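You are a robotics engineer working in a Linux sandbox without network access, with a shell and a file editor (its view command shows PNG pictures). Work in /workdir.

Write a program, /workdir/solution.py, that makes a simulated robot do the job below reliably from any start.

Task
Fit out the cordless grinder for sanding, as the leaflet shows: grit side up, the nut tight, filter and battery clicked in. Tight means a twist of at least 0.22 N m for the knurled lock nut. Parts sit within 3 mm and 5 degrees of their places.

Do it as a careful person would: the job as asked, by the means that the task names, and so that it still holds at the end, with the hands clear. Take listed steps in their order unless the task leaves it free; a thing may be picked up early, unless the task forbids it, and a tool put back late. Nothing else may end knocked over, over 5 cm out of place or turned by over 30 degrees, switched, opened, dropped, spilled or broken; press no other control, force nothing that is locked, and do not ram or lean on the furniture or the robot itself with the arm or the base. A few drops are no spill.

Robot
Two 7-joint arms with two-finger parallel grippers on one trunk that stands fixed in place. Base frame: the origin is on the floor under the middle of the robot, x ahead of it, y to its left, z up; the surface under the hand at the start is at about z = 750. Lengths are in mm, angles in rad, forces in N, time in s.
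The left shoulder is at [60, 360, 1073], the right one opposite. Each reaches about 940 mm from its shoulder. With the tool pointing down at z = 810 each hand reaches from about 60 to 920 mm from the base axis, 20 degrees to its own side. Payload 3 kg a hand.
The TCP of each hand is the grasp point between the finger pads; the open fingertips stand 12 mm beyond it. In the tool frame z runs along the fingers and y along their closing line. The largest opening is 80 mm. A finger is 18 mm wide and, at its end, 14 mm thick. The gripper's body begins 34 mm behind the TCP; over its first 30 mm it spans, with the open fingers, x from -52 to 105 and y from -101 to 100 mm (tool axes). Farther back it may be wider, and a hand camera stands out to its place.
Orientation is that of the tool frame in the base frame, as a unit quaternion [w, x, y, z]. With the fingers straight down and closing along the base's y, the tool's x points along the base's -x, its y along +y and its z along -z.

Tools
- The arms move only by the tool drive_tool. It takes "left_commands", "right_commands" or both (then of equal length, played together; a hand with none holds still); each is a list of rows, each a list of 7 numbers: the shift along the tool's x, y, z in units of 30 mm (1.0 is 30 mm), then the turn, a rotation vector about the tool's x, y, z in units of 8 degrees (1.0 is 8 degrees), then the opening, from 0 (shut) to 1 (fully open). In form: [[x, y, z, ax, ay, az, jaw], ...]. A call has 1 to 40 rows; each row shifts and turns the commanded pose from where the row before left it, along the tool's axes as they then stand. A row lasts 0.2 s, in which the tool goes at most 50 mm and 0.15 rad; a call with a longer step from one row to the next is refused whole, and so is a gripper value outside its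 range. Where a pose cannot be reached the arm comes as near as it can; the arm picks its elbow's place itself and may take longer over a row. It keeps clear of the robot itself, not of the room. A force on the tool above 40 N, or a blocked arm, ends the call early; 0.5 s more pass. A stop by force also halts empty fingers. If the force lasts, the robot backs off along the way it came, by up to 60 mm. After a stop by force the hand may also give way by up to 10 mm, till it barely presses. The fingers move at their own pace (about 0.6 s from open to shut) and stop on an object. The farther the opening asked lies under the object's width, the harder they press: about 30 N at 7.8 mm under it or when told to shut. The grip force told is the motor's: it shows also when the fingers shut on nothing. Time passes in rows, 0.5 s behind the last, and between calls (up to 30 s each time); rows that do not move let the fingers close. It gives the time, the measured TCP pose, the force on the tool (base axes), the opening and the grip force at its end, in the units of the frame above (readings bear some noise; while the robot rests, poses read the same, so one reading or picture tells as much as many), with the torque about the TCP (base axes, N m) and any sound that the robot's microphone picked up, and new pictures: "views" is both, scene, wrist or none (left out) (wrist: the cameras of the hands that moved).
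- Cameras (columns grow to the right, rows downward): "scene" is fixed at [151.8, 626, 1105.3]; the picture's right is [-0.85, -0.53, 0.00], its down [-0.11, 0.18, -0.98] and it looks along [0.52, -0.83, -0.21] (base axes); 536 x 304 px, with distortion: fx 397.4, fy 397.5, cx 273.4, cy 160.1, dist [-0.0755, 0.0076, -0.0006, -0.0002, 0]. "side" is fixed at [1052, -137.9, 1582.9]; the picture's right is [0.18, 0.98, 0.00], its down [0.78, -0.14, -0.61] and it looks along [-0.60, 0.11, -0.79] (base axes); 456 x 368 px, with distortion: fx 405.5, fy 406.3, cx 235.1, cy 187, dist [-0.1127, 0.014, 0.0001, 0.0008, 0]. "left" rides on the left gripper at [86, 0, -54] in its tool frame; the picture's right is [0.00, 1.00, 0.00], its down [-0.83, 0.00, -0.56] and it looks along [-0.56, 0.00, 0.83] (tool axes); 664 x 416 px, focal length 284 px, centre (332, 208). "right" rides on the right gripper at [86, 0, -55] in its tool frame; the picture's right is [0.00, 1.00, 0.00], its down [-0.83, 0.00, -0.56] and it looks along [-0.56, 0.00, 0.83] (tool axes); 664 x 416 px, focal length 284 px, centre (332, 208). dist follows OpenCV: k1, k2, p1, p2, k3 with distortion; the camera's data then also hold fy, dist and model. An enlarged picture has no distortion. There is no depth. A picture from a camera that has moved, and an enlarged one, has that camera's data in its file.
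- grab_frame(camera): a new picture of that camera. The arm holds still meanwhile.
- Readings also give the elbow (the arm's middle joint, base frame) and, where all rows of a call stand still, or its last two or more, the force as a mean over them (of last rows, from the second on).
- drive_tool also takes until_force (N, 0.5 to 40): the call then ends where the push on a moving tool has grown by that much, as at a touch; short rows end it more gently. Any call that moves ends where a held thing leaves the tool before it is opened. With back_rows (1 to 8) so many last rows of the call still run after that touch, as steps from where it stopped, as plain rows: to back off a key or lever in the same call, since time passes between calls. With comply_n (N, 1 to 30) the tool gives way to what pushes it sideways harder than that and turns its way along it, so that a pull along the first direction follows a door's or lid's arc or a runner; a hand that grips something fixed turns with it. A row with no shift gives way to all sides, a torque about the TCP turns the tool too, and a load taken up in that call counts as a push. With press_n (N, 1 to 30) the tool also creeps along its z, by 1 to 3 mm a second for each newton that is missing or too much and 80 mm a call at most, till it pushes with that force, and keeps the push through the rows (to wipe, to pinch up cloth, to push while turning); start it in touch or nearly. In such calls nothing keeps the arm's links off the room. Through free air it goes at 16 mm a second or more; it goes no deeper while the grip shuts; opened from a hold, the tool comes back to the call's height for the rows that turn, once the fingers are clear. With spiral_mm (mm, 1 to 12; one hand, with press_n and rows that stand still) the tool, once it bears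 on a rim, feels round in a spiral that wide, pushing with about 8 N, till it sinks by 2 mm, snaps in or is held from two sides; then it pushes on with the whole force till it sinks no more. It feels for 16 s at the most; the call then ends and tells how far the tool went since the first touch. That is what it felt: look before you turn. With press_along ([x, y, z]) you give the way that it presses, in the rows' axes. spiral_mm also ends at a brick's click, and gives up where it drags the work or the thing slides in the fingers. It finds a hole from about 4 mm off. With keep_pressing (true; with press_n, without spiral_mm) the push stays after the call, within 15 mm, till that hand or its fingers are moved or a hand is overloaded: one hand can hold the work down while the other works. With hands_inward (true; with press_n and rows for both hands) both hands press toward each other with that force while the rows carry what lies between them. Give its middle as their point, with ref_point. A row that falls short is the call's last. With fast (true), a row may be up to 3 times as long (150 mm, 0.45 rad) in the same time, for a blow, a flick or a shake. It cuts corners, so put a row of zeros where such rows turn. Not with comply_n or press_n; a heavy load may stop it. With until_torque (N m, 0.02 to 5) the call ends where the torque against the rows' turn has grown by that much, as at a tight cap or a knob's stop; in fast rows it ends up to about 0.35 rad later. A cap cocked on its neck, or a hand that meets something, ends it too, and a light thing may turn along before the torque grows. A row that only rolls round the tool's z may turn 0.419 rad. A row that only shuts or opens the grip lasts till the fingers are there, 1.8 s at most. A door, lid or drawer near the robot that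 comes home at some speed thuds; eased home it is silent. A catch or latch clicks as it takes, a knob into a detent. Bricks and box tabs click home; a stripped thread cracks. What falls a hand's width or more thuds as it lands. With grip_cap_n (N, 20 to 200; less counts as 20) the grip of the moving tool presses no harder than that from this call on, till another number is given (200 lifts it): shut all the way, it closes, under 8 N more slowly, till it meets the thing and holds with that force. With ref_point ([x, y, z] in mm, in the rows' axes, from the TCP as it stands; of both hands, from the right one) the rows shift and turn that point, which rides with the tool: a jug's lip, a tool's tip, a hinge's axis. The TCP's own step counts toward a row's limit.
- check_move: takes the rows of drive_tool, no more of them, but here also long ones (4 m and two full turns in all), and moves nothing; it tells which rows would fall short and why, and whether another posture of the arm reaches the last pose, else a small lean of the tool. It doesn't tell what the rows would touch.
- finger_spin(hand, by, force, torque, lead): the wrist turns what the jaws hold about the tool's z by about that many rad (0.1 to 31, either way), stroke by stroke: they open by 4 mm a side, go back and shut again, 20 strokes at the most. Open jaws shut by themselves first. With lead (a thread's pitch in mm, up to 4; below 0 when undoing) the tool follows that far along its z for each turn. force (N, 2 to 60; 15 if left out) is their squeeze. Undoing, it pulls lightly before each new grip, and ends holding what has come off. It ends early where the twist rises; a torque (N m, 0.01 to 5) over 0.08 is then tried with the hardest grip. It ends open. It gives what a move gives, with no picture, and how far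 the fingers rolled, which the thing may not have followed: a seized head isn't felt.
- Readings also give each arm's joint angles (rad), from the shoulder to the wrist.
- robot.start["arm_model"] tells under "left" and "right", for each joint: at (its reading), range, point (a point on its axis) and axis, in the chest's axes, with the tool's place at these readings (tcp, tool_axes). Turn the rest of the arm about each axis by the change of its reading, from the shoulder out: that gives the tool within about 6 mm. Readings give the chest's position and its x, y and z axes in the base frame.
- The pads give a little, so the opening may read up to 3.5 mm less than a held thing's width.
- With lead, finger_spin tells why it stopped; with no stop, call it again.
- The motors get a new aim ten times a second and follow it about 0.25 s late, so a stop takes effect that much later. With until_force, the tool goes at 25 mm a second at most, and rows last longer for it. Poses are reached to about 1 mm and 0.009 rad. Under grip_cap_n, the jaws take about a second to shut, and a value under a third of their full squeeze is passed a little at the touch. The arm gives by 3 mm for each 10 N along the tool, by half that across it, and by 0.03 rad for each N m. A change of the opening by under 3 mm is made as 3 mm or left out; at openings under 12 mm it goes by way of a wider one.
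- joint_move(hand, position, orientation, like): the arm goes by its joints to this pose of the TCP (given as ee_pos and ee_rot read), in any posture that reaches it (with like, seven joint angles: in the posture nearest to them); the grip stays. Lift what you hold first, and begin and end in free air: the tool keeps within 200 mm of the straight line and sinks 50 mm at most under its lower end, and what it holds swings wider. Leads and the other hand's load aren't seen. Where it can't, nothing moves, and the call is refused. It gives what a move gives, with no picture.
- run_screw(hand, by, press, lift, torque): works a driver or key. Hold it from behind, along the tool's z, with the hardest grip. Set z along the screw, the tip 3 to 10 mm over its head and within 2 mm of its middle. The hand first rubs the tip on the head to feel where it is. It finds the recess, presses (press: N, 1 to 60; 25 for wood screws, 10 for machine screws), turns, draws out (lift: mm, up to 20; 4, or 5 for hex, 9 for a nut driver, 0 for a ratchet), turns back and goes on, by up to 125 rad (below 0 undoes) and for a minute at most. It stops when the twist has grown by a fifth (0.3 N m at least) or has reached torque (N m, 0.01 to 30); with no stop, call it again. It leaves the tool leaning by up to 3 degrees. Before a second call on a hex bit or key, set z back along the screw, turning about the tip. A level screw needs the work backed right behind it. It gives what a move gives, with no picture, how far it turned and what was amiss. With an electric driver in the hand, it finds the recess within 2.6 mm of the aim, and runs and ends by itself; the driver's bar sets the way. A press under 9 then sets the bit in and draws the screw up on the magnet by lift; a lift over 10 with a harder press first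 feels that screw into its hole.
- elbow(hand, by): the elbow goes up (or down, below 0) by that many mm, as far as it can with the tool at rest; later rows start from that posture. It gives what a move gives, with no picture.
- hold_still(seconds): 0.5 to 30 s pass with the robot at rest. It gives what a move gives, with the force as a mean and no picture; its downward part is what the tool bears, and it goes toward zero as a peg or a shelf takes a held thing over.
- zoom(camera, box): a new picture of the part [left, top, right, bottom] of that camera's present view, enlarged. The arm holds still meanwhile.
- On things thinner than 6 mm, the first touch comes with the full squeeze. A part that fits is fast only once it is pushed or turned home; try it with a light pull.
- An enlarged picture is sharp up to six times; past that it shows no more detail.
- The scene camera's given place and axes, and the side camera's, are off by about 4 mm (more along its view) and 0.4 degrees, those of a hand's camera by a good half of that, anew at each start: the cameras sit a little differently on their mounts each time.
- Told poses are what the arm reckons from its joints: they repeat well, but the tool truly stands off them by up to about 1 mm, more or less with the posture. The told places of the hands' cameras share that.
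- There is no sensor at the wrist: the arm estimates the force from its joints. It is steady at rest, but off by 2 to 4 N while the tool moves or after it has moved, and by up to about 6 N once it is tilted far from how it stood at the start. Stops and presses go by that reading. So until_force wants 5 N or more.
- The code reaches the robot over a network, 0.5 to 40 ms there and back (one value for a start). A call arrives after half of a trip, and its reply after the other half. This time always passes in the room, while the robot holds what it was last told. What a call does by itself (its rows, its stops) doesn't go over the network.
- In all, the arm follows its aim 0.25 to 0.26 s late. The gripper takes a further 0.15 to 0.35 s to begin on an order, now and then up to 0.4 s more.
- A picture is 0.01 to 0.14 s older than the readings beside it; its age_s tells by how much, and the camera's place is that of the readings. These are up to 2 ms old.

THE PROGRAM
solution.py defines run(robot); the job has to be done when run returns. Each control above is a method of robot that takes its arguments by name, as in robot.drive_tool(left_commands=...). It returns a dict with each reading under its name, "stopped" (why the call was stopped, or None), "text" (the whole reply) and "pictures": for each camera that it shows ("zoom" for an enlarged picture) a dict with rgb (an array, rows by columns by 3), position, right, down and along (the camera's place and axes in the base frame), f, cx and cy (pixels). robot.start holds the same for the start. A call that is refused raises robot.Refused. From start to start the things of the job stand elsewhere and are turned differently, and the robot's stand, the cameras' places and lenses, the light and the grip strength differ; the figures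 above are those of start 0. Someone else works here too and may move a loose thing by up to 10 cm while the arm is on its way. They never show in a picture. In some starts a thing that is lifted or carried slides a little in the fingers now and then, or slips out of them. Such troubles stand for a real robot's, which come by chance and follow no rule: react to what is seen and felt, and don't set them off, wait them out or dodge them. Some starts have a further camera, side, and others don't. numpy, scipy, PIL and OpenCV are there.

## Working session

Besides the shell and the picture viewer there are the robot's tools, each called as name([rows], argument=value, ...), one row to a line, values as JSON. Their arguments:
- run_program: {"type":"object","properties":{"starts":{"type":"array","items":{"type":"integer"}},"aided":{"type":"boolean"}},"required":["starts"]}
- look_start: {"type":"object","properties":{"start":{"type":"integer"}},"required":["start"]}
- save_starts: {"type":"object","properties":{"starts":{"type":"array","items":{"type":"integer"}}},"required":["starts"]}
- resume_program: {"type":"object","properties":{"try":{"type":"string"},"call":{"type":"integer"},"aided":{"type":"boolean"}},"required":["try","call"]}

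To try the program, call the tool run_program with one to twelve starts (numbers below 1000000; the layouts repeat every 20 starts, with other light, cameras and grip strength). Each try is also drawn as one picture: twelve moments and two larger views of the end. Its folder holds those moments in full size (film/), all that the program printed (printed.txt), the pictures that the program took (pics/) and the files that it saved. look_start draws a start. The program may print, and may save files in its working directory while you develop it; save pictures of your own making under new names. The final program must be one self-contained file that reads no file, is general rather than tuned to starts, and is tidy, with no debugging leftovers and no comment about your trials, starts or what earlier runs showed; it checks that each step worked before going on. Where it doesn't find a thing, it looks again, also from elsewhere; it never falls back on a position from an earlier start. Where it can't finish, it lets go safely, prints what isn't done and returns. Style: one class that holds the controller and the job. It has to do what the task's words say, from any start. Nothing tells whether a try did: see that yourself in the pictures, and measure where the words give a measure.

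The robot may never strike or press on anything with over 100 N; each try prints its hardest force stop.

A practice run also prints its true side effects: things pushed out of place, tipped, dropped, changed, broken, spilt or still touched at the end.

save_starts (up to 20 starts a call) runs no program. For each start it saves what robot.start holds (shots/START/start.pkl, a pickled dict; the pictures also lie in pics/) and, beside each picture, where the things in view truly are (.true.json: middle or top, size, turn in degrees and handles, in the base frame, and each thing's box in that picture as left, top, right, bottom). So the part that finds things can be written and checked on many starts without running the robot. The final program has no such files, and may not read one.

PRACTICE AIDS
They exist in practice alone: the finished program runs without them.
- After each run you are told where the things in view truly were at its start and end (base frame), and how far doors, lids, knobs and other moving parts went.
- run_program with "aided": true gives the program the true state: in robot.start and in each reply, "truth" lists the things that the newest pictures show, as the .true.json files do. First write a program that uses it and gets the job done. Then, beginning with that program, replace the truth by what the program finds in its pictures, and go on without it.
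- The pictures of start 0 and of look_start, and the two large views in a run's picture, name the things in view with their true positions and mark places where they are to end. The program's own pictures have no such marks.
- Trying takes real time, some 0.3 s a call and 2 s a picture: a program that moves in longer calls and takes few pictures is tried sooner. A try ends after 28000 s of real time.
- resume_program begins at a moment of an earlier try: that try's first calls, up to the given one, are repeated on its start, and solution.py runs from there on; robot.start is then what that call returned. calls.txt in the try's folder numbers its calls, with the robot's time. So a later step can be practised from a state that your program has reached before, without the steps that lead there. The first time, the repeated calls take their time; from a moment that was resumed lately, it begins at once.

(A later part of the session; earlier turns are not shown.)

```bash
cd /workdir && ls . src dev tools runs && cat src/a_geom.py src/b_models.py
```

```text
.:
dev
pics
runs
shots
solution.py
src
start0
tools

dev:
base.py
e1.py
e2.py
e3.py
e4.py
e5.py
m_survey.py
wrap.py

runs:
002_start0
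004_start13
005_start0
006_start13
007_start12

src:
a_geom.py
b_models.py
c_vision.py
d_plan.py
e_job.py

tools:
build.sh
core.py
grid.py
measure.py
mont.py
ortho.py
t_kit.py
t_mount.py
truth.py
"""Fit out a cordless grinder for sanding: guard, flange, pad, disc, nut, filter, battery.

Things are small solid models.  Their edges are fitted to the pictures of the hand
cameras to find them, and their volumes are used to plan grips that touch nothing else.
Poses are 4 x 4 matrices; lengths are in mm and angles in degrees.
"""
import itertools
import re
from types import SimpleNamespace as Record

import cv2
import numpy as np
from scipy.spatial.transform import Rotation

# ---------------------------------------------------------------- poses

X, Y, Z = np.eye(3)


def unit(v):
    return v / np.maximum(np.linalg.norm(v, axis=-1, keepdims=True), 1e-9)


def frame(origin=(0, 0, 0), axes=np.eye(3)):
    pose = np.eye(4)
    pose[:3, :3], pose[:3, 3] = axes, origin
    return pose


def turn(axis, degrees):
    return frame(axes=Rotation.from_rotvec(np.radians(degrees) * np.asarray(axis)).as_matrix())


def inverse(pose):
    return frame(-pose[:3, 3] @ pose[:3, :3], pose[:3, :3].T)


def apply(pose, points):
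    return np.asarray(points, float) @ pose[:3, :3].T + pose[:3, 3]


def about(point, motion):
    """The motion with its turn taken about the point."""
    return frame(point) @ motion @ frame(-np.asarray(point, float))


def rotvec(pose):
    return Rotation.from_matrix(pose[:3, :3]).as_rotvec(degrees=True)


def angle(a, b):
    return float(np.degrees(np.arccos(np.clip(unit(a) @ unit(b), -1, 1))))


def swing(a, b):
    """The shortest turn that takes direction a to direction b."""
    return turn(unit(np.cross(a, b) + 1e-8 * np.cross(a, (1, 2, 3))), angle(a, b))


def gap(a, b):
    """Distance and angle between two poses."""
    return np.linalg.norm(a[:3, 3] - b[:3, 3]), np.linalg.norm(rotvec(inverse(a) @ b))


def blend(a, b, share):
    return frame(share * (b[:3, 3] - a[:3, 3])) @ a @ turn(rotvec(inverse(a) @ b), share)


def subdivide(poses, step, turn_step):
    """The poses after the first, with more in between where a step would be too long."""
    path = []
    for a, b in zip(poses, poses[1:]):
        way, sweep = gap(a, b)
        count = max(1, int(np.ceil(max(way / step, sweep / turn_step))))
        path += [blend(a, b, (i + 1) / count) for i in range(count)]
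    return path


# ---------------------------------------------------------------- solids

def box(x, y, z, bevel=0.0, drawn=True):
    """A box; a single number stands for a span to both sides.  Only drawn solids have edges."""
    spans = np.array([(-s, s) if np.isscalar(s) else s for s in (x, y, z)], float)
    half = (spans[:, 1] - spans[:, 0]) / 2
    return Record(centre=spans.mean(1), half=half, radii=None, bevel=bevel, drawn=drawn)


def ring(radii, z, at=(0, 0), arc=180, bevel=0.0, drawn=True):
    """An upright cylinder or tube that spans arc degrees to both sides of +y."""
    inner, outer = (-radii, radii) if np.isscalar(radii) else radii
    return Record(centre=np.array([*at, np.mean(z)]), radii=(inner, outer), arc=np.radians(arc),
                  half=np.array([outer, outer, (z[1] - z[0]) / 2]), bevel=bevel, drawn=drawn)


def mirrored(solid, axis=0):
    twin = Record(**vars(solid))
    twin.centre = solid.centre * np.where(np.arange(3) == axis, -1, 1)
    return [solid, twin]


def distance(solid, points):
    """Signed distance of points from a solid."""
    x, y, z = (points[..., i] - solid.centre[i] for i in range(3))
    if solid.radii is None:
        a, b = np.abs(x) - solid.half[0], np.abs(y) - solid.half[1]
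    else:
        radius = np.hypot(x, y)
        a, b = np.maximum(solid.radii[0] - radius, radius - solid.radii[1]), -99.0
        if solid.arc < 3.1:
            b = radius * np.sin(np.clip(np.abs(np.arctan2(x, y)) - solid.arc, -1.57, 1.57))
    a, b, c = a + solid.bevel, b + solid.bevel, np.abs(z) - solid.half[2] + solid.bevel
    outside = np.sqrt(np.maximum(a, 0) ** 2 + np.maximum(b, 0) ** 2 + np.maximum(c, 0) ** 2)
    return outside + np.minimum(np.maximum(np.maximum(a, b), c), 0) - solid.bevel


def hidden(solids, eye, points):
    """Which points the solids hide from the eye."""
    length = np.linalg.norm(eye - points, axis=1)
    rays = (eye - points) / length[:, None] + 1e-9
    result = np.zeros(len(points), bool)
    for solid in solids:
        offset = points - solid.centre
        nearest = offset - np.minimum((offset * rays).sum(1), 0)[:, None] * rays
        pick = np.flatnonzero(~result & ((nearest ** 2).sum(1) < solid.half @ solid.half))
        if not len(pick):
            continue
        o, d = offset[pick], rays[pick]
        axes = (0, 1, 2) if solid.radii is None else (2,)
        cuts = [(side * solid.half[i] - o[:, i]) / d[:, i] for i in axes for side in (-1, 1)]
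        for radius in solid.radii or ():
            a, b = (d[:, :2] ** 2).sum(1), (o[:, :2] * d[:, :2]).sum(1)
            root = np.sqrt(np.maximum(b * b - a * ((o[:, :2] ** 2).sum(1) - radius ** 2), 0))
            cuts += [(-b - root) / a, (-b + root) / a]
        cuts = np.sort(np.clip(cuts, 0, length[pick]), axis=0)
        between = points[pick] + (cuts[1:] + cuts[:-1])[..., None] / 2 * d
        result[pick] = (distance(solid, between) < -0.25).any(0)
    return result


def spread(low, high, spacing):
    """Evenly spaced values inside a span."""
    count = max(1, int(round((high - low) / spacing)))
    return low + (np.arange(count) + 0.5) * (high - low) / count


def edge_samples(solid, spacing):
    """Rows of: a point on an edge, the normals of the two faces there, the edge's radius."""
    rows, half = [], solid.half
    if solid.radii is None:
        for i, s, t in itertools.product(range(3), (-1, 1), (-1, 1)):
            along, one, two = np.roll(np.eye(3), -i, axis=0) * [[1], [s], [t]]
            reach = half[i] - solid.bevel
            if reach > 1:
                rows += [(a * along + half * (one + two), one, two)
                         for a in spread(-reach, reach, max(spacing, reach / 25))]
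    else:
        for radius, side in zip(solid.radii, (-1, 1)):
            for a in spread(-solid.arc, solid.arc, min(spacing / radius, 0.4)) if radius > 0 else ():
                out = np.array([np.sin(a), np.cos(a), 0])
                rows += [(radius * out + s * half[2] * Z, side * out, s * Z) for s in (-1, 1)]
        for end in (-1, 1) if solid.arc < 3.1 else ():
            out = np.array([end * np.sin(solid.arc), np.cos(solid.arc), 0])
            face = end * np.cross(out, Z)
            for radius, s in zip(solid.radii, (-1, 1)):
                rows += [(radius * out + z * Z, face, s * out) for z in spread(-half[2], half[2], spacing)]
                rows += [(r * out + s * half[2] * Z, face, s * Z) for r in spread(*solid.radii, spacing)]
    return np.array([[*(solid.centre + p), *one, *two, solid.bevel] for p, one, two in rows])


def surface_samples(solid, spacing):
    """Points all over a solid's surface."""
    def steps(low, high, size):
        return np.linspace(low, high, int(np.ceil((high - low) / size)) + 1)
    if solid.radii is None:
        grid = np.stack(np.meshgrid(*[steps(-h, h, spacing) for h in solid.half]), -1).reshape(-1, 3)
        grid = grid[(np.abs(grid) > solid.half - 1e-6).any(1)]
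        core = np.clip(grid, solid.bevel - solid.half, solid.half - solid.bevel)
        return solid.centre + core + solid.bevel * unit(grid - core)
    points = solid.centre + np.array([
        (r * np.sin(a), r * np.cos(a), z) for r in steps(max(solid.radii[0], 1), solid.radii[1], spacing)
        for a in steps(-solid.arc, solid.arc, spacing / r) for z in steps(-solid.half[2], solid.half[2], spacing)])
    return points[distance(solid, points) > -0.01]


def shape(solids, spacing=2.5, **traits):
    skin = np.vstack([surface_samples(s, max(6.0, s.half.max() / 10)) for s in solids])
    return Record(solids=solids, skin=skin, middle=(skin.min(0) + skin.max(0)) / 2,
                  edges=np.vstack([edge_samples(s, spacing) for s in solids if s.drawn]), **traits)


def outline(edges, eye):
    """For the edges that face the eye: point, outward normal across the view, whether on the rim."""
    point, one, two, bevel = edges[:, :3], edges[:, 3:6], edges[:, 6:9], edges[:, 9:]
    sight = unit(eye - point)
    first, second = (one * sight).sum(1) > 0, (two * sight).sum(1) > 0
    across = np.cross(np.cross(one, two), sight)
    keep = (first | second) & (np.linalg.norm(across, axis=1) > 0.3)
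    across = unit(across) * np.where((across * (one + two)).sum(1) < 0, -1, 1)[:, None]
    rim = first ^ second
    point = point + bevel * (np.where(rim[:, None], across, unit(one + two)) - one - two)
    return point[keep], across[keep], rim[keep]


# ---------------------------------------------------------------- the things of the job

def tint(hue, saturation, value=(0.08, 9)):
    """A test for pixels of a colour, on white-balanced HSV."""
    def test(hsv):
        h, s, v = np.moveaxis(hsv, -1, 0)
        return (((h - hue[0]) % 360 <= hue[1] - hue[0]) & (s >= saturation[0]) & (s <= saturation[1])
                & (v >= value[0]) & (v <= value[1]))
    return test


def grey(value):
    green, plain = tint((75, 175), (0.065, 1), (0.2, 9)), tint((0, 360), (0, 0.33), value)
    return lambda hsv: plain(hsv) & ~green(hsv)


# The kit's frame: on the board's top under the spindle, y along the grinder to its battery, z up.
BENCH_Z = 750
BOARD = box((-130, 360), (-205, 395), (-18, 0), 0.5)
DISC_POST, PAD_POST = np.array([110, 45, 36]), np.array([110, 180, 28])
SPINDLE_TOP = 119
KIT = shape([
    BOARD,
    ring(4.75, (84, SPINDLE_TOP), bevel=0.7), ring(20, (70, 84), bevel=2.5), ring(29, (66, 71.7), bevel=1),
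    box(3.5, (-25, -19), (70, 82), 0.7),                                             # key
    ring(31, (12, 66), bevel=5, drawn=False), box(27, (0, 56), (14, 69), 9, drawn=False),
    box(27.9, (38, 200), (14, 70), 9), box(7.1, (81, 119), (69, 70.3)),              # body, label
    box((-33, -27), (80, 108), (34, 52), drawn=False),                               # switch
    box(17.7, (123, 127), (68, 72.7), 1.5), box(17.7, (173, 177), (68, 72.7), 1.5),  # filter's ribs
    box(29, (189.8, 200.2), (11, 72), 2), box(28.9, (198, 250), (10, 16), 1),        # battery's seat
    *mirrored(box((15.6, 26), (199, 207), (16, 68), 0.8)),
    *mirrored(box((29.6, 44), (-4, 29.6), (0, 44), 0.5)),                            # cradle
    *mirrored(box((29.6, 44), (175, 199), (0, 44), 0.5)),
    box(20, (-46, -32.8), (0, 52), 0.5), box(24, (250.8, 262), (0, 15), 0.5),
    ring(12.9, (0, 36), DISC_POST[:2]), ring(4, (36, 43), DISC_POST[:2], drawn=False),
    ring(12.9, (0, 28), PAD_POST[:2]), ring(4, (28, 36), PAD_POST[:2], drawn=False),
    box((83, 127), (340, 360), (0, 7.5), 0.5),                                       # guard's rest
], spacing=4)
PURPLE = tint((262, 345), (0.11, 1), (0.15, 9))
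PURPLE_MIDDLE = np.array([0, 110, 60])
LEAFLET = shape([box((0, 120), 210, (0, 328))], spacing=50)
LEAFLET_POSE = frame((163, 95, 2)) @ turn(Y, 35)

# rests: how a part lies on a flat top; leans: how it may tip over the board's edge;
# period: the turn about its z after which it looks the same (0 for round parts).
FLAT = [np.eye(4)]
ANY_FACE = [turn(X, a) for a in (0, 90, 180, 270)] + [turn(Y, 90), turn(Y, -90)]
ORANGE = tint((15, 36), (0.42, 1), (0.15, 9))
GUARD = shape([ring((20.5, 23.9), (0, 10), arc=166.5), ring((23.8, 57), (7.6, 9.8), arc=90),
               ring((56, 57.8), (7.6, 33.8), arc=90)],
              name="guard", colour=grey((0, 0.78)), rests=FLAT + [turn(X, -13)], leans=(12, 24), period=360)
FLANGE = shape([ring((5.2, 15), (-4.5, 4.5), bevel=0.8)], 1.5,
               name="flange", colour=tint((39, 66), (0.15, 1)), rests=FLAT, leans=(40, 52, 64, 76), period=0)
PAD = shape([ring((5.2, 49.9), (10, 14), bevel=0.8), ring((5.2, 20), (0, 10.5), drawn=False)],
            name="backing pad", colour=grey((0, 0.95)), rests=FLAT, leans=(12, 24), period=0)
DISC = shape([ring((5.6, 49.9), (0, 1.5))],
             name="fibre disc", colour=tint((-10, 24), (0.15, 0.8)), rests=FLAT, leans=(12, 24), period=0)
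NUT = shape([ring((5.3, 17.4), (-6, 6), bevel=0.3)], 1.5,
            name="lock nut", colour=grey((0.1, 9)), rests=FLAT, leans=(30, 42, 54, 66), period=0)
FILTER = shape([box(32, 22, (34.5, 36.5), 0.5), *mirrored(box((29.7, 32), 22, (0, 36), 0.5)),
                box(4, 15, (35, 49), 1.2)],
               name="filter", colour=ORANGE, rests=ANY_FACE, leans=(20,), period=180)
BATTERY = shape([box(28, 21, 38, 1.5), box(15.1, (-27, -18), (-33, 14), 1.5), box(13, (20, 21.2), (17, 31))],
                name="battery", colour=grey((0, 0.78)), rests=ANY_FACE, leans=(11, 22), period=360,
                button=np.array([(x, 21.6, z) for x in (-9, 0, 9) for z in (21, 24, 27)]))

# Edges of a finger as its hand's camera sees them; y counts from the face of the pad.
FINGER_EDGES = np.array([
    [(8.75, 9.6, -4.5), (8.75, 9.6, 8.5)], [(8.75, 14.55, -4.5), (8.75, 14.55, 8.5)],
    [(8.2, 0.5, 10.45), (8.2, 13.5, 10.45)], [(-8.75, 0.5, -5.3), (-8.75, 7.5, -5.3)],
    [(8, 8.45, -5.3), (-8, 8.45, -5.3)], [(8.75, 16.3, -6), (8.75, 25, -19)],
    [(-8.75, 0, -4.8), (-8.75, 0, 1)]])


def finger_solids(opening, margin=0.0):
    """The two fingers in the tool frame."""
    side = opening / 2
    return [*mirrored(box(8.8 + margin, (side - margin, side + 14.6 + margin), (-5.5 - margin, 12 + margin)), 1),
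            *mirrored(box(10 + margin, (side + 8, side + 21 + margin), (-15, -5)), 1),
            *mirrored(box(10.5 + margin, (side + 12, side + 26.5 + margin), (-36, -14)), 1)]


# The rest of the hand: body, wrist, counterweight, camera and its bracket.
HAND_SKIN = np.vstack([surface_samples(solid, spacing) for solid, spacing in [
    (box(21, 101, (-95, -34), 5), 6), (box(28, 99, (-160, -85), 8), 14), (ring(34, (-112, -80)), 12),
    (ring(46, (-190, -108)), 16), (box((-52, -21), 17, (-83, -46)), 6),
    (box((68, 105), 15, (-84, -46), 8), 6), (box((21, 70), 7, (-98, -64)), 12)]])
CAMERA = frame((86, 0, -54.5), np.column_stack([Y, (-0.827, 0, -0.562), (-0.562, 0, 0.827)]))
DOWN = turn(Y, 180)
```

```bash
cd /workdir && cat src/c_vision.py src/d_plan.py
```

```text
# ---------------------------------------------------------------- pictures

def make_view(picture, tool, opening, mount=np.eye(4), white=200.0):
    """A picture with its camera; mount is how far the camera truly stands off its told pose."""
    told = frame(picture["position"], np.column_stack([picture[k] for k in ("right", "down", "along")]))
    camera = told @ mount
    rgb = np.asarray(picture["rgb"], np.float32)
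    tone = cv2.GaussianBlur(np.sqrt(rgb + 10), (0, 0), 0.8)
    hsv = cv2.cvtColor(cv2.GaussianBlur(rgb / np.float32(white), (0, 0), 1.2), cv2.COLOR_RGB2HSV)
    return Record(rgb=rgb, tone=tone, hsv=hsv, camera=camera, eye=camera[:3, 3], f=picture["f"],
                  centre=np.array([picture["cx"], picture["cy"]]) - 0.5, size=np.array(rgb.shape[1::-1]),
                  grain=max(0.03, np.percentile(np.linalg.norm(np.diff(tone, axis=1), axis=2), 40)),
                  tool=tool, opening=opening)


def project(view, points):
    """Pixels of points, and the mm that one pixel spans there."""
    local = (points - view.eye) @ view.camera[:3, :3]
    scale = np.maximum(local[..., 2], 1.0) / view.f
    return local[..., :2] / scale[..., None] + view.centre, scale


def in_sight(view, points, things):
    """Which points lie in the picture with no finger and none of the (shape, pose) things before them."""
    pixels, _ = project(view, points)
    seen = ((pixels > 4) & (pixels < view.size - 5)).all(1)
    for solids, pose in [(finger_solids(view.opening, 1.0), view.tool)] + [(s.solids, p) for s, p in things]:
        back = inverse(pose)
        seen[seen] = ~hidden(solids, apply(back, view.eye), apply(back, points[seen]))
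    return seen


def sample(image, pixels):
    grid = pixels.astype(np.float32).reshape(len(pixels), -1, 2)
    values = cv2.remap(image, grid, None, cv2.INTER_LINEAR, borderMode=cv2.BORDER_REPLICATE)
    return values.reshape(pixels.shape[:-1] + image.shape[2:])


def picture_normals(view, across):
    """Normals in the picture of the edges whose planes of sight have these normals."""
    return unit((across @ view.camera[:3, :3])[..., :2])


def match_edges(view, points, across, reach):
    """For each model edge point, the plane of sight of the picture's edge within reach, and its strength."""
    pixels, scale = project(view, points)
    normal = picture_normals(view, across)
    span = np.maximum(reach / scale, 2.0)
    step = 0.5 if span.max() < 12 else 1.0
    steps = step * np.arange(-int(span.max() / step) - 3, int(span.max() / step) + 4)
    line = pixels[:, None] + steps[:, None] * normal[:, None]
    along = (normal[:, ::-1] * (1, -1))[:, None]
    profile = np.mean([sample(view.tone, line + k * along) for k in (-2.4, -1.2, 0, 1.2, 2.4)], 0)
    slope = np.linalg.norm(np.gradient(profile, step, axis=1), axis=2) / view.grain
    before, here, after = slope[:, :-2], slope[:, 1:-1], slope[:, 2:]
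    off = steps[1:-1] / span[:, None]
    merit = (here >= before) * (here > after) * (np.abs(off) < 1) * here / (here + 6) * np.exp(-off ** 2)
    pick = np.arange(len(points)), merit.argmax(1)
    bend = np.minimum(before[pick] - 2 * here[pick] + after[pick], -1e-6)
    shift = steps[1:-1][pick[1]] + step * np.clip(0.5 * (before[pick] - after[pick]) / bend, -0.5, 0.5)
    place = ((pixels - view.centre) * normal).sum(1) + shift
    planes = unit(np.column_stack([normal, -place / view.f])) @ view.camera[:3, :3].T
    return planes, np.clip((here[pick] - 1.2) / 3, 0, 1) * (merit[pick] > 0), scale


def visible_edges(thing, pose, view, others):
    points, across, rim = outline(thing.edges, apply(inverse(pose), view.eye))
    points, across = apply(pose, points), across @ pose[:3, :3].T
    seen = in_sight(view, points, [(thing, pose)] + others)
    return points[seen], across[seen], rim[seen]


def fit(thing, pose, views, others, slack, reaches=(4, 2.5, 1.5, 1, 0.7), edges=visible_edges, axes=np.eye(3)):
    """Refine a pose so that the thing's edges lie on those in the views.

    slack is how far the pose is expected to be off: along the three axes and about them.
    Gives the pose, the share of the visible edges that were met, and how many were visible.
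    """
    both = np.kron(np.eye(2), axes)
    firmness = both / np.r_[slack[:3], np.radians(slack[3:])] ** 2 @ both.T
    moved = np.zeros(6)
    for reach in reaches:
        found = []
        for view in views:
            points, across, rim = edges(thing, pose, view, others)
            if len(points):
                planes, strength, scale = match_edges(view, points, across, reach)
                found.append((apply(inverse(pose), points), planes, planes @ view.eye,
                              strength, scale, np.where(rim, 1.0, 0.4)))
        if not found:
            return Record(pose=pose, support=0.0, count=0)
        points, planes, levels, strength, scale, worth = map(np.concatenate, zip(*found))
        for _ in range(4):
            middle, placed = apply(pose, thing.middle), apply(pose, points)
            miss = (placed * planes).sum(1) - levels
            weight = strength * worth / (0.2 + 2 * scale ** 2)
            weight /= (1 + (miss / np.maximum(reach / 2.5, scale)) ** 2) ** 2
            slope = np.hstack([planes, np.cross(placed - middle, planes)])
            step = -np.linalg.solve(slope.T * weight @ slope + firmness, slope.T * weight @ miss + firmness @ moved)
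            pose = frame(step[:3]) @ about(middle, turn(step[3:], np.degrees(1))) @ pose
            moved += step
    met = np.sqrt(strength) * np.exp(-(miss / (0.5 + scale)) ** 2)
    return Record(pose=pose, support=float(met @ worth / worth.sum()), count=len(met))


def edge_distances(view):
    """For each of eight edge directions, how many pixels each pixel lies from such an edge."""
    if not hasattr(view, "distances"):
        dx, dy = (cv2.Sobel(view.tone, -1, *order) / (8 * view.grain) for order in ((1, 0), (0, 1)))
        xx, xy, yy = (cv2.GaussianBlur((a * b).sum(2), (0, 0), 0.6) for a, b in ((dx, dx), (dx, dy), (dy, dy)))
        direction = np.arctan2(2 * xy, xx - yy) / 2
        strength = 20 * np.sqrt(np.hypot(xx - yy, 2 * xy))
        edges = cv2.Canny((strength * np.cos(direction)).astype(np.int16),
                          (strength * np.sin(direction)).astype(np.int16), 30, 60, L2gradient=True) > 0
        view.distances = np.array([
            cv2.distanceTransform(np.uint8(~(edges & (np.cos(2 * direction - k * np.pi / 4) > 0.7))), cv2.DIST_L2, 3)
            for k in range(8)])
        view.distances[:, [0, -1]] = view.distances[:, :, [0, -1]] = 99
    return view.distances


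def edge_scores(view, edges, shifts, tolerance, most=90):
    """How well the model's edges lie on the picture's for each shift of them, from 0 to 1."""
    points, across, rim = (column[::len(column) // most + 1] for column in edges)
    if not len(points):
        return np.zeros(len(shifts))
    normal = picture_normals(view, across)
    kind = np.round(np.arctan2(normal[:, 1], normal[:, 0]) * 8 / np.pi).astype(int) % 8
    pixels, scale = project(view, points + shifts[:, None])
    column, row = np.moveaxis(np.clip(pixels + 0.5, 0, view.size - 1).astype(int), -1, 0)
    miss = np.minimum(edge_distances(view)[kind, row, column], 99) * scale
    worth = np.where(rim, 1.0, 0.5)
    return np.exp(-(miss / (tolerance + 0.5 * scale)) ** 2) @ worth / worth.sum()


def grid(reach, step, height=0):
    """Shifts on a square grid, on several levels if a height is given."""
    side, levels = np.arange(-reach, reach + 0.01, step), np.arange(-height, height + 0.01, step)
    return np.stack(np.meshgrid(side, side, levels), -1).reshape(-1, 3)


def finger_edges(_thing, pose, view, _others):
    ends = FINGER_EDGES + view.opening / 2 * Y
    ends = apply(pose, np.vstack([ends, ends * (1, -1, 1)]))
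    points = np.vstack([np.linspace(a, b, 16) for a, b in ends])
    across = unit(np.cross(np.repeat(ends[:, 1] - ends[:, 0], 16, axis=0), view.eye - points))
    return points, across, np.ones(len(points), bool)


def find_mount(view):
    """How far a hand's camera stands off its told pose, from where it sees the open fingers."""
    shifts = grid(8, 0.8, 8) @ view.tool[:3, :3].T
    scores = edge_scores(view, finger_edges(None, view.tool, view, None), shifts, 0.6)
    found = fit(Record(middle=np.zeros(3)), frame(shifts[scores.argmax()]) @ view.tool, [view], None,
                (3, 3, 3, 0.2, 0.2, 0.2), (1.2, 0.8, 0.6), finger_edges)
    return inverse(view.camera) @ view.tool @ inverse(found.pose) @ view.camera, found.support


def white_of(view):
    """The colour that the pale bench has in this view."""
    pixels = view.rgb[::3, ::3].reshape(-1, 3)
    low, high = np.percentile(pixels.min(1), (88, 98))
    return np.median(pixels[(pixels.min(1) >= low) & (pixels.min(1) <= high)], axis=0)


def colour_share(colour, points, views, others):
    """The share of the points in sight that show the colour, or None if none is in sight."""
    hits = []
    for view in views:
        column, row = project(view, points[in_sight(view, points, others)])[0].round().astype(int).T
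        hits += list(colour(view.hsv[row, column]))
    return float(np.mean(hits)) if hits else None


def rate(thing, found, views, others):
    """Add to a fit its merit: edges met, in the right colours."""
    found.merit = found.support * min(1.0, found.count / 30)
    if hasattr(thing, "colour"):
        share = colour_share(thing.colour, apply(found.pose, thing.skin), views, others) or 0
        found.merit *= min(1.0, 0.3 + 1.4 * share)
    if hasattr(thing, "button"):
        facing = [v for v in views if angle(v.eye - found.pose[:3, 3], found.pose[:3, 1]) < 72]
        share = colour_share(ORANGE, apply(found.pose, thing.button), facing, others)
        found.merit *= 1.0 if share is None else 0.75 + 0.3 * share
    return found


def best_pose(thing, guesses, views, others, slack, tolerance, tries=6, axes=np.eye(3)):
    """Score (pose, shifts) guesses coarsely, refine the most promising ones and give the best."""
    sparse = Record(edges=thing.edges[::len(thing.edges) // 250 * 2 + 1], solids=thing.solids)
    ranked = []
    for pose, shifts in guesses:
        scores = sum(edge_scores(view, visible_edges(sparse, pose, view, []), shifts, tolerance) for view in views)
        ranked.append((scores.max(), frame(shifts[scores.argmax()]) @ pose))
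    ranked.sort(key=lambda entry: -entry[0])
    reaches = np.geomspace(1.6 * tolerance, 0.7, 6)
    fits = [fit(thing, pose, views, others, slack, reaches, axes=axes) for _, pose in ranked[:tries]]
    return max((rate(thing, found, views, others) for found in fits), key=lambda found: found.merit)


def find_kit(views):
    """The kit's pose, searched about the largest purple patch."""
    patches = []
    for view in views:
        mask = cv2.morphologyEx(np.uint8(PURPLE(view.hsv)), cv2.MORPH_OPEN, np.ones((3, 3)))
        _, _, stats, middles = cv2.connectedComponentsWithStats(cv2.dilate(mask, np.ones((7, 7))))
        for area, pixel in zip(stats[1:, 4], middles[1:]):
            ray = view.camera[:3, :3] @ np.r_[(pixel - view.centre) / view.f, 1]
            patches.append((area, view.eye + ray * (BENCH_Z + 18 + PURPLE_MIDDLE[2] - view.eye[2]) / ray[2]))
    if not patches:
        return Record(merit=0.0)
    place = max(patches, key=lambda patch: patch[0])[1]
    guesses = [(frame(place) @ turn(Z, yaw) @ frame(-PURPLE_MIDDLE), grid(48, 4, 4)) for yaw in range(0, 360, 4)]
    return best_pose(KIT, guesses, views, [], (10, 10, 10, 0.05, 0.05, 5), 4, tries=3)


def resting_guesses(thing, kit, spot, reach, step):
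    """The ways in which a part can lie on the board or the bench near a spot of the kit's frame."""
    beyond = np.abs(spot[:2] - BOARD.centre[:2]) - BOARD.half[:2]
    outward = np.eye(3)[beyond.argmax()] * np.sign(spot - BOARD.centre)
    leans = (0,) + (thing.leans if abs(beyond.max()) < reach + np.ptp(thing.skin, axis=0).max() / 2 else ())
    yaws = range(0, 360, 15) if thing.period else (0,)
    skin = thing.skin[::len(thing.skin) // 300 * 2 + 1]
    for rest, yaw, lean in itertools.product(thing.rests, yaws, leans):
        pose = frame(spot * (1, 1, 0)) @ turn(np.cross(Z, outward), lean) @ turn(Z, yaw) @ rest @ frame(-thing.middle)
        points, shifts = apply(pose, skin), grid(reach, step)
        on_board = (np.abs(points[:, :2] + shifts[:, None, :2] - BOARD.centre[:2]) < BOARD.half[:2]).all(2)
        shifts[:, 2] = (np.where(on_board, 0, -18) - points[:, 2]).max(1)
        yield kit @ pose, shifts @ kit[:3, :3].T


def likely_spots(thing, kit, view, others, most):
    """Spots of the kit's frame where the view shows the part's colour on nothing that is known."""
    cell, size = 4, np.ptp(thing.skin, axis=0)
    cells = np.stack(np.meshgrid(np.arange(-290, 230, cell), np.arange(-270, 550, cell), 0.0), -1)[:, :, 0]
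    cells[..., 2] = size.min() / 2 - 18 * (distance(BOARD, cells) > 1)
    points = apply(kit, cells.reshape(-1, 3))
    shown = in_sight(view, points, others)
    column, row = project(view, points[shown])[0].round().astype(int).T
    near_edges = (edge_distances(view)[:, row, column] < 0.6 * size.max()).mean(0)
    chance = np.zeros(len(points), np.float32)
    chance[shown] = thing.colour(view.hsv[row, column]) * near_edges ** 2
    chance = cv2.GaussianBlur(chance.reshape(cells.shape[:2]), (0, 0), size.max() / 4.5 / cell)
    chance /= 1 + (np.maximum(distance(BOARD, cells * (1, 1, 0)), 0) / 160) ** 2
    spots = []
    while len(spots) < most and chance.max() > 0.1:
        spots.append(cells.reshape(-1, 3)[chance.argmax()])
        chance[np.abs(cells - spots[-1])[..., :2].max(-1) < 34] = 0
    return spots


def find_resting(thing, kit, spots, views, others, reach):
    step = 2 if np.ptp(thing.skin) < 50 else 4
    guesses = (guess for spot in spots for guess in resting_guesses(thing, kit, spot, reach, step))
    return best_pose(thing, guesses, views, others, (5, 5, 1.5, 4, 4, 10), 0.75 * step, tries=10)


# ---------------------------------------------------------------- room and reach

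SIDES = {"left": 1, "right": -1}
REST_JOINTS = [0.0, -0.6, 0.0, 2.4, 0.0, 1.3, 0.0]
# The bench, and the room that the hand leaves to other people's things beside the board.
BENCH = Record(solids=[box((-500, 450), (-300, 1200), (-60, -18)), box((-130, 300), (532, 1200), (-18, 86)),
                       box((-110, 300), (660, 1200), (-18, 270))])


def room(points, things, limit=25.0):
    """The least distance from the points to the (shape, pose) things, up to a limit."""
    for thing, pose in things:
        local = apply(inverse(pose), points)
        low, high = local.min(0), local.max(0)
        for solid in thing.solids:
            reach = solid.half + max(limit, 0)
            if (low < solid.centre + reach).all() and (high > solid.centre - reach).all():
                near = local[local[:, 2] < solid.centre[2] + reach[2]]
                limit = min(limit, distance(solid, near).min())
    return limit


def arm_posture(hand, tool):
    """Roughly where the wrist's joints and the elbow stand for a tool pose, and the wrist's angles."""
    shoulder = np.array([60, 360 * SIDES[hand], 1073])
    along, wrist = tool[:3, 2], apply(tool, (0, 0, -207))
    joint = wrist
    for _ in range(3):
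        span, line = np.linalg.norm(joint - shoulder), unit(joint - shoulder)
        ahead = np.clip((span ** 2 + 327 ** 2 - 393 ** 2) / (2 * span), -326, 326)
        elbow = shoulder + ahead * line + np.sqrt(327 ** 2 - ahead ** 2) * unit(Z - line[2] * line)
        back = unit(np.cross(along, np.cross(elbow - wrist, along)))
        joint = wrist + 88 * back
    roll = SIDES[hand] * np.degrees(np.arctan2(back @ tool[:3, 1], back @ tool[:3, 0]))
    return Record(span=np.linalg.norm(joint - shoulder), roll=(roll + 225) % 360 - 225,
                  bend=np.degrees(np.arctan2((elbow - joint) @ back, (joint - elbow) @ along)),
                  links=np.array([wrist, wrist - 35 * along, joint, joint + 65 * np.cross(along, back),
                                  0.7 * joint + 0.3 * elbow, 0.35 * joint + 0.65 * elbow, elbow]))


def strain(hand, tool):
    """How awkward a tool pose is for an arm; infinite where it is out of reach."""
    arm = arm_posture(hand, tool)
    if not (250 < arm.span < 712 and -195 < arm.roll < 105 and -15 < arm.bend < 165):
        return np.inf
    return (max(0, arm.span - 660) / 10 + max(0, 25 - arm.bend) / 5
            + max(0, abs(arm.roll + 45) - 120) / 10 + abs(arm.roll) / 200)


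def aim(target, way, lean):
    """The tool pose whose camera looks at a point from this far, leaning forward from straight down."""
    camera = turn(Y, 34 - lean) @ DOWN @ frame(axes=CAMERA[:3, :3])
    pose = frame(target) @ camera @ frame(-way * Z) @ inverse(CAMERA)
    return frame(pose[:3, 3]) @ turn(Y, 34 - lean) @ DOWN
```

```bash
cd /workdir && cat src/e_job.py dev/wrap.py dev/m_survey.py tools/build.sh tools/core.py
```

```text
class GrinderJob:
    """Drives the robot through the job.  A step that fails raises RuntimeError with the reason."""

    def __init__(self, robot):
        self.robot = robot
        self.reading = dict(robot.start)
        self.hand = "right"
        self.jaw = {hand: 80.0 for hand in SIDES}
        self.cameras = {hand: {} for hand in SIDES}
        self.kit = None
        self.parts = {}   # name: (part, its pose in the kit's frame)
        self.held = None  # (part, its pose in the tool frame)

    # ------------------------------------------------------------ moving

    def call(self, control, **arguments):
        reply = getattr(self.robot, control)(**arguments)
        self.reading.update(reply)
        return reply

    @property
    def tool(self):
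        w, x, y, z = self.reading[self.hand + "_ee_rot"]
        return frame(self.reading[self.hand + "_ee_pos"], Rotation.from_quat([x, y, z, w]).as_matrix())

    @property
    def opening(self):
        return self.reading[self.hand + "_opening"]

    def rows(self, poses):
        """The commands that take the hand from each pose to the next."""
        steps = [inverse(a) @ b for a, b in zip(poses, poses[1:])]
        return {self.hand + "_commands":
                [np.r_[step[:3, 3] / 30, rotvec(step) / 8, self.jaw[self.hand] / 80].tolist() for step in steps]}

    def drive(self, *poses, step=40, turn_step=7.5, **options):
        """Go in straight lines through the poses."""
        path = [self.tool] + subdivide([self.tool, *poses], step, turn_step)
        for first in range(0, len(path) - 1, 40):
            reply = self.call("drive_tool", **self.rows(path[first:first + 41]), **options)
            if reply["stopped"]:
                break
        return reply

    def go(self, pose, **options):
        """Go straight to a pose and make sure that the hand got there."""
        for _ in range(2):
            stopped = self.drive(pose, **options)["stopped"]
            way, sweep = gap(self.tool, pose)
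            if stopped:
                raise RuntimeError(stopped)
            if way < 3 and sweep < 2:
                return
        raise RuntimeError(f"the {self.hand} hand fell short by {way:.0f} mm and {sweep:.0f} degrees")

    def grip(self, opening, **options):
        self.jaw[self.hand] = opening
        return self.drive(self.tool, self.tool, self.tool, **options)

    def things(self, but=None):
        """All that is known to stand about, as (shape, pose)."""
        if self.kit is None:
            return []
        fixed = [(KIT, np.eye(4)), (LEAFLET, LEAFLET_POSE)]
        return [(thing, self.kit @ pose) for thing, pose in fixed + list(self.parts.values()) if thing is not but]

    def body_room(self, hand, tool):
        """Free room about the hand's body and the forearm."""
        things = self.things() + [(BENCH, self.kit)]
        return min(room(apply(tool, HAND_SKIN), things), room(arm_posture(hand, tool).links, things, 85) - 60)

    def finger_room(self, tool, opening, but=None):
        skin = np.vstack([surface_samples(solid, 5) for solid in finger_solids(opening)])
        return room(apply(tool, skin), self.things(but) + [(BENCH, self.kit)])

    def room_at(self, tool):
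        """Free room about the whole hand and what it holds."""
        free = min(self.body_room(self.hand, tool), self.finger_room(tool, self.opening))
        if self.held:
            part, pose = self.held
            free = min(free, room(apply(tool @ pose, part.skin), self.things() + [(BENCH, self.kit)]))
        return free

    def in_reach(self, poses):
        path = [self.tool] + subdivide([self.tool, *poses], 1000, 60)
        return "fall short" not in self.call("check_move", **self.rows(path))["text"]

    def routes(self, goal):
        """Ways to a pose: straight, then ever higher and nearer to the robot, turning either way round."""
        start = self.tool
        yield [goal]
        for rise, back in itertools.product((0, 50, 110, 180), (0, 80, 160)):
            top = max(start[2, 3], goal[2, 3]) + rise
            first, last = (frame((top - pose[2, 3]) * Z) @ pose for pose in (start, goal))
            for flip in (0, 180):
                yield [first, frame(-back * X) @ blend(first, last, 0.5) @ turn(Z, flip), last, goal]

    def travel(self, goal):
        """Go to a pose by a way on which nothing is touched."""
        needed = min(15, self.room_at(self.tool) - 1, self.room_at(goal) - 1)
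        for route in self.routes(goal):
            way = subdivide([self.tool, *route], 15, 8)
            if (all(strain(self.hand, pose) < np.inf for pose in way[2:])
                    and all(self.room_at(pose) >= needed for pose in way) and self.in_reach(route)):
                for pose in route:
                    if max(gap(self.tool, pose)) > 1:
                        self.go(pose, step=25 if self.held else 40)
                return
        raise RuntimeError(f"no free way for the {self.hand} hand")

    def park(self):
        """Take the working hand out of the way, with its arm in an easy posture."""
        rest = frame((400, 380 * SIDES[self.hand], 1150)) @ DOWN
        if gap(self.tool, rest)[0] > 20:
            self.travel(rest)
        if abs(self.reading[self.hand + "_joint angles"][2]) > 0.6:
            self.call("joint_move", hand=self.hand, position=rest[:3, 3].tolist(), orientation=[0, 0, 1, 0],
                      like=REST_JOINTS)

    def use(self, hand):
        if hand != self.hand:
            self.park()
            self.hand = hand

    # ------------------------------------------------------------ looking

    def picture(self, around=None):
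        """A view from the working hand, enlarged around the given points if there are any."""
        if around is None:
            picture = self.call("grab_frame", camera=self.hand)["pictures"][self.hand]
        else:
            whole = self.robot.start["pictures"][self.hand]
            size = np.array(whole["rgb"].shape[1::-1])
            local = apply(inverse(self.tool @ CAMERA), around)
            pixels = np.clip(whole["f"] * local[:, :2] / np.maximum(local[:, 2:], 20) + size / 2, 0, size)
            half = size / 2 * np.clip(((np.ptp(pixels, axis=0) + 40) / size).max(), 0.2, 1)
            middle = np.clip((pixels.min(0) + pixels.max(0)) / 2, half, size - half)
            corners = np.r_[middle - half, middle + half].round().astype(int).tolist()
            picture = self.call("zoom", camera=self.hand, box=corners)["pictures"]["zoom"]
        return make_view(picture, self.tool, self.opening, **self.cameras[self.hand])

    def set_up(self):
        """Calibrate both hand cameras and find the grinder."""
        for x, y in ((540, 190), (470, 260), (580, 140)):
            views = []
            for self.hand, side in SIDES.items():
                self.go(frame((x, side * y, 1110)) @ turn(Y, 10) @ DOWN)
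                view = self.picture()
                mount, support = find_mount(view)
                if support > 0.6 and not self.cameras[self.hand]:
                    self.cameras[self.hand] = {"mount": mount, "white": white_of(view)}
                views.append(self.picture())
            found = find_kit(views)
            if found.merit > 0.5 and all(self.cameras.values()):
                self.kit = found.pose
                self.parts = {PAD.name: (PAD, frame(PAD_POST)), DISC.name: (DISC, frame(DISC_POST))}
                return
        raise RuntimeError("the grinder was not found")

    def look_at(self, spot, way=330, lean=15):
        """Bring the camera of the nearer hand over a spot of the kit's frame."""
        pose = aim(apply(self.kit, spot), way, lean)
        self.use(min(SIDES, key=lambda hand: strain(hand, pose) + 2 * (hand != self.hand)))
        self.travel(pose)

    def spot_part(self, part, view):
        """Search a view for a part and confirm it in an enlarged picture."""
        others = self.things(but=part)
        spots = likely_spots(part, self.kit, view, others, 5 if part.period else 30)
        if not spots:
            return None
        found = find_resting(part, self.kit, spots, [view], others, 24)
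        if found.merit < 0.35:
            return None
        close = self.picture(apply(found.pose, part.skin))
        found = find_resting(part, self.kit, [apply(inverse(self.kit) @ found.pose, part.middle)], [close], others, 12)
        found.view = close
        return found if found.merit > 0.45 else None



# ======== dev only
import pickle as _pk, time as _time, traceback as _tb, zlib as _z
np.set_printoptions(precision=2, suppress=True, linewidth=170)
class Rec:
    def __init__(s,robot): s.r=robot; s.start=robot.start; s.Refused=robot.Refused; s.log=[]; s.truth={}; s.note(robot.start); s.t0=_time.time(); s.tcall=0; s.out=[]
    def note(s,r):
        for t in r.get('truth') or []: s.truth[t['name']]=t
    def __getattr__(s,n):
        def f(**k):
            t=_time.time()
            try: r=getattr(s.r,n)(**k)
            except s.Refused as e: s.log.append((n,k,str(e))); s.say('REFUSED',n,str(e)[:200]); raise
            s.tcall+=_time.time()-t
            s.log.append((n,k,r)); s.note(r)
            return r
        return f
    def say(s,*a): s.out.append('[%d] '%len(s.log)+' '.join(str(x) for x in a))
    def save(s):
        if getattr(s.r,'replay',0): print('\n'.join(s.out)); return
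        def slim(r):
            if isinstance(r,str): return r
            r=dict(r); r['pictures']={c:{k:v for k,v in p.items() if k!='rgb'} for c,p in (r.get('pictures') or {}).items()}; return r
        _pk.dump((slim(s.start),[(n,k,slim(r)) for n,k,r in s.log]),open('rec.pkl','wb'))
        s.say('real %.0f s, in calls %.0f'%(_time.time()-s.t0,s.tcall))
        open('log.txt','w').write('\n'.join(s.out)+'\n')
TN={'guard':'disc guard','flange':'brass inner flange','backing pad':'rubber backing pad','fibre disc':'red fibre disc','lock nut':'knurled lock nut','filter':'orange dust filter','battery':'battery pack'}
def cmp(rb,part,f):
    t=rb.truth.get(TN[part.name])
    if f is None: return 'None'
    c=apply(f.pose,part.middle); fw=-f.pose[:3,1]
    return '%s merit %.2f at %s yaw %.1f tilt %.1f'%(part.name,f.merit,c,np.degrees(np.arctan2(fw[1],fw[0])),angle(f.pose[:3,2],Z))+(' | err %s true yaw %s tilt %s'%(c-t['centre'],t['yaw'],t['tilt']) if t else '')
def run(robot):
    rb=Rec(robot)
    try: main(rb)
    except Exception: print(_tb.format_exc()[-900:]); rb.say(_tb.format_exc())
    finally: rb.save()
def main(rb):
    j=GrinderJob(rb); j.set_up(); rb.say('kit',j.kit[:3,3],rotvec(j.kit))
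    j.use('left')
    for spot,parts in [((20,370,0),(BATTERY,GUARD)),((-60,120,0),(FLANGE,)),((-20,-90,0),(FILTER,NUT,FLANGE))]:
        j.look_at(spot); v=j.picture(); rb.say(j.hand,j.reading[j.hand+'_joint angles'],vars(arm_posture(j.hand,j.tool)).get('bend')/57.3,arm_posture(j.hand,j.tool).roll/57.3)
        for p in parts:
            t=_time.time(); f=j.spot_part(p,v); rb.say(p.name,'%.1fs'%(_time.time()-t),cmp(rb,p,f))
            if f: j.parts[p.name]=(p,inverse(j.kit)@f.pose)
#!/bin/bash
cd /workdir
if [ -z "$1" ]; then cat src/*.py > solution.py; else cat src/*.py dev/wrap.py dev/$1.py > solution.py; fi
python3 -c "import ast;ast.parse(open('/workdir/solution.py').read())" && wc -l solution.py
import glob,pickle,sys,json,time
for _f in sorted(glob.glob('/workdir/src/*.py')): exec(compile(open(_f).read(),_f,'exec'))
np.set_printoptions(precision=2, suppress=True, linewidth=170)
def rpose(r,h):
    q=r[h+'_ee_rot']; return frame(r[h+'_ee_pos'],Rotation.from_quat([*q[1:],q[0]]).as_matrix())
def load(f,mount=None):
    p=pickle.load(open(f,'rb')); r=p['read']
    h=min(('left','right'),key=lambda h:np.linalg.norm(np.array(r[h+'_ee_pos'])-p['position']))
    v=make_view(p,rpose(r,h),r[h+'_opening'],np.eye(4) if mount is None else mount[h]); v.hand=h; v.name=f; v.truth=p.get('truth'); v.pic=p
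    return v
def draw(v,things,others=(),sc=1,gain=1.4):
    im=(255*(v.rgb[:,:,::-1]/255)**(1/gain)).astype(np.uint8); im=cv2.resize(im,None,fx=sc,fy=sc,interpolation=cv2.INTER_CUBIC)
    for i,(s,p) in enumerate(things):
        P,A,rim=visible_edges(s,p,v,[t for j,t in enumerate(things) if j!=i]+list(others))
        for q,r in zip(project(v,P)[0],rim): cv2.circle(im,tuple(np.round(((q+.5)*sc-.5)*8).astype(int)),6,(0,0,255) if r else (255,255,0),-1,cv2.LINE_AA,3)
    return im[::-1,::-1].copy()
def mont(ims,cols,out='/tmp/m.png'):
    H=max(i.shape[0] for i in ims);W=max(i.shape[1] for i in ims)
    M=np.zeros((-(-len(ims)//cols)*H,cols*W,3),np.uint8)
    for k,i in enumerate(ims): M[k//cols*H:k//cols*H+i.shape[0],k%cols*W:k%cols*W+i.shape[1]]=i
    cv2.imwrite(out,M)
```

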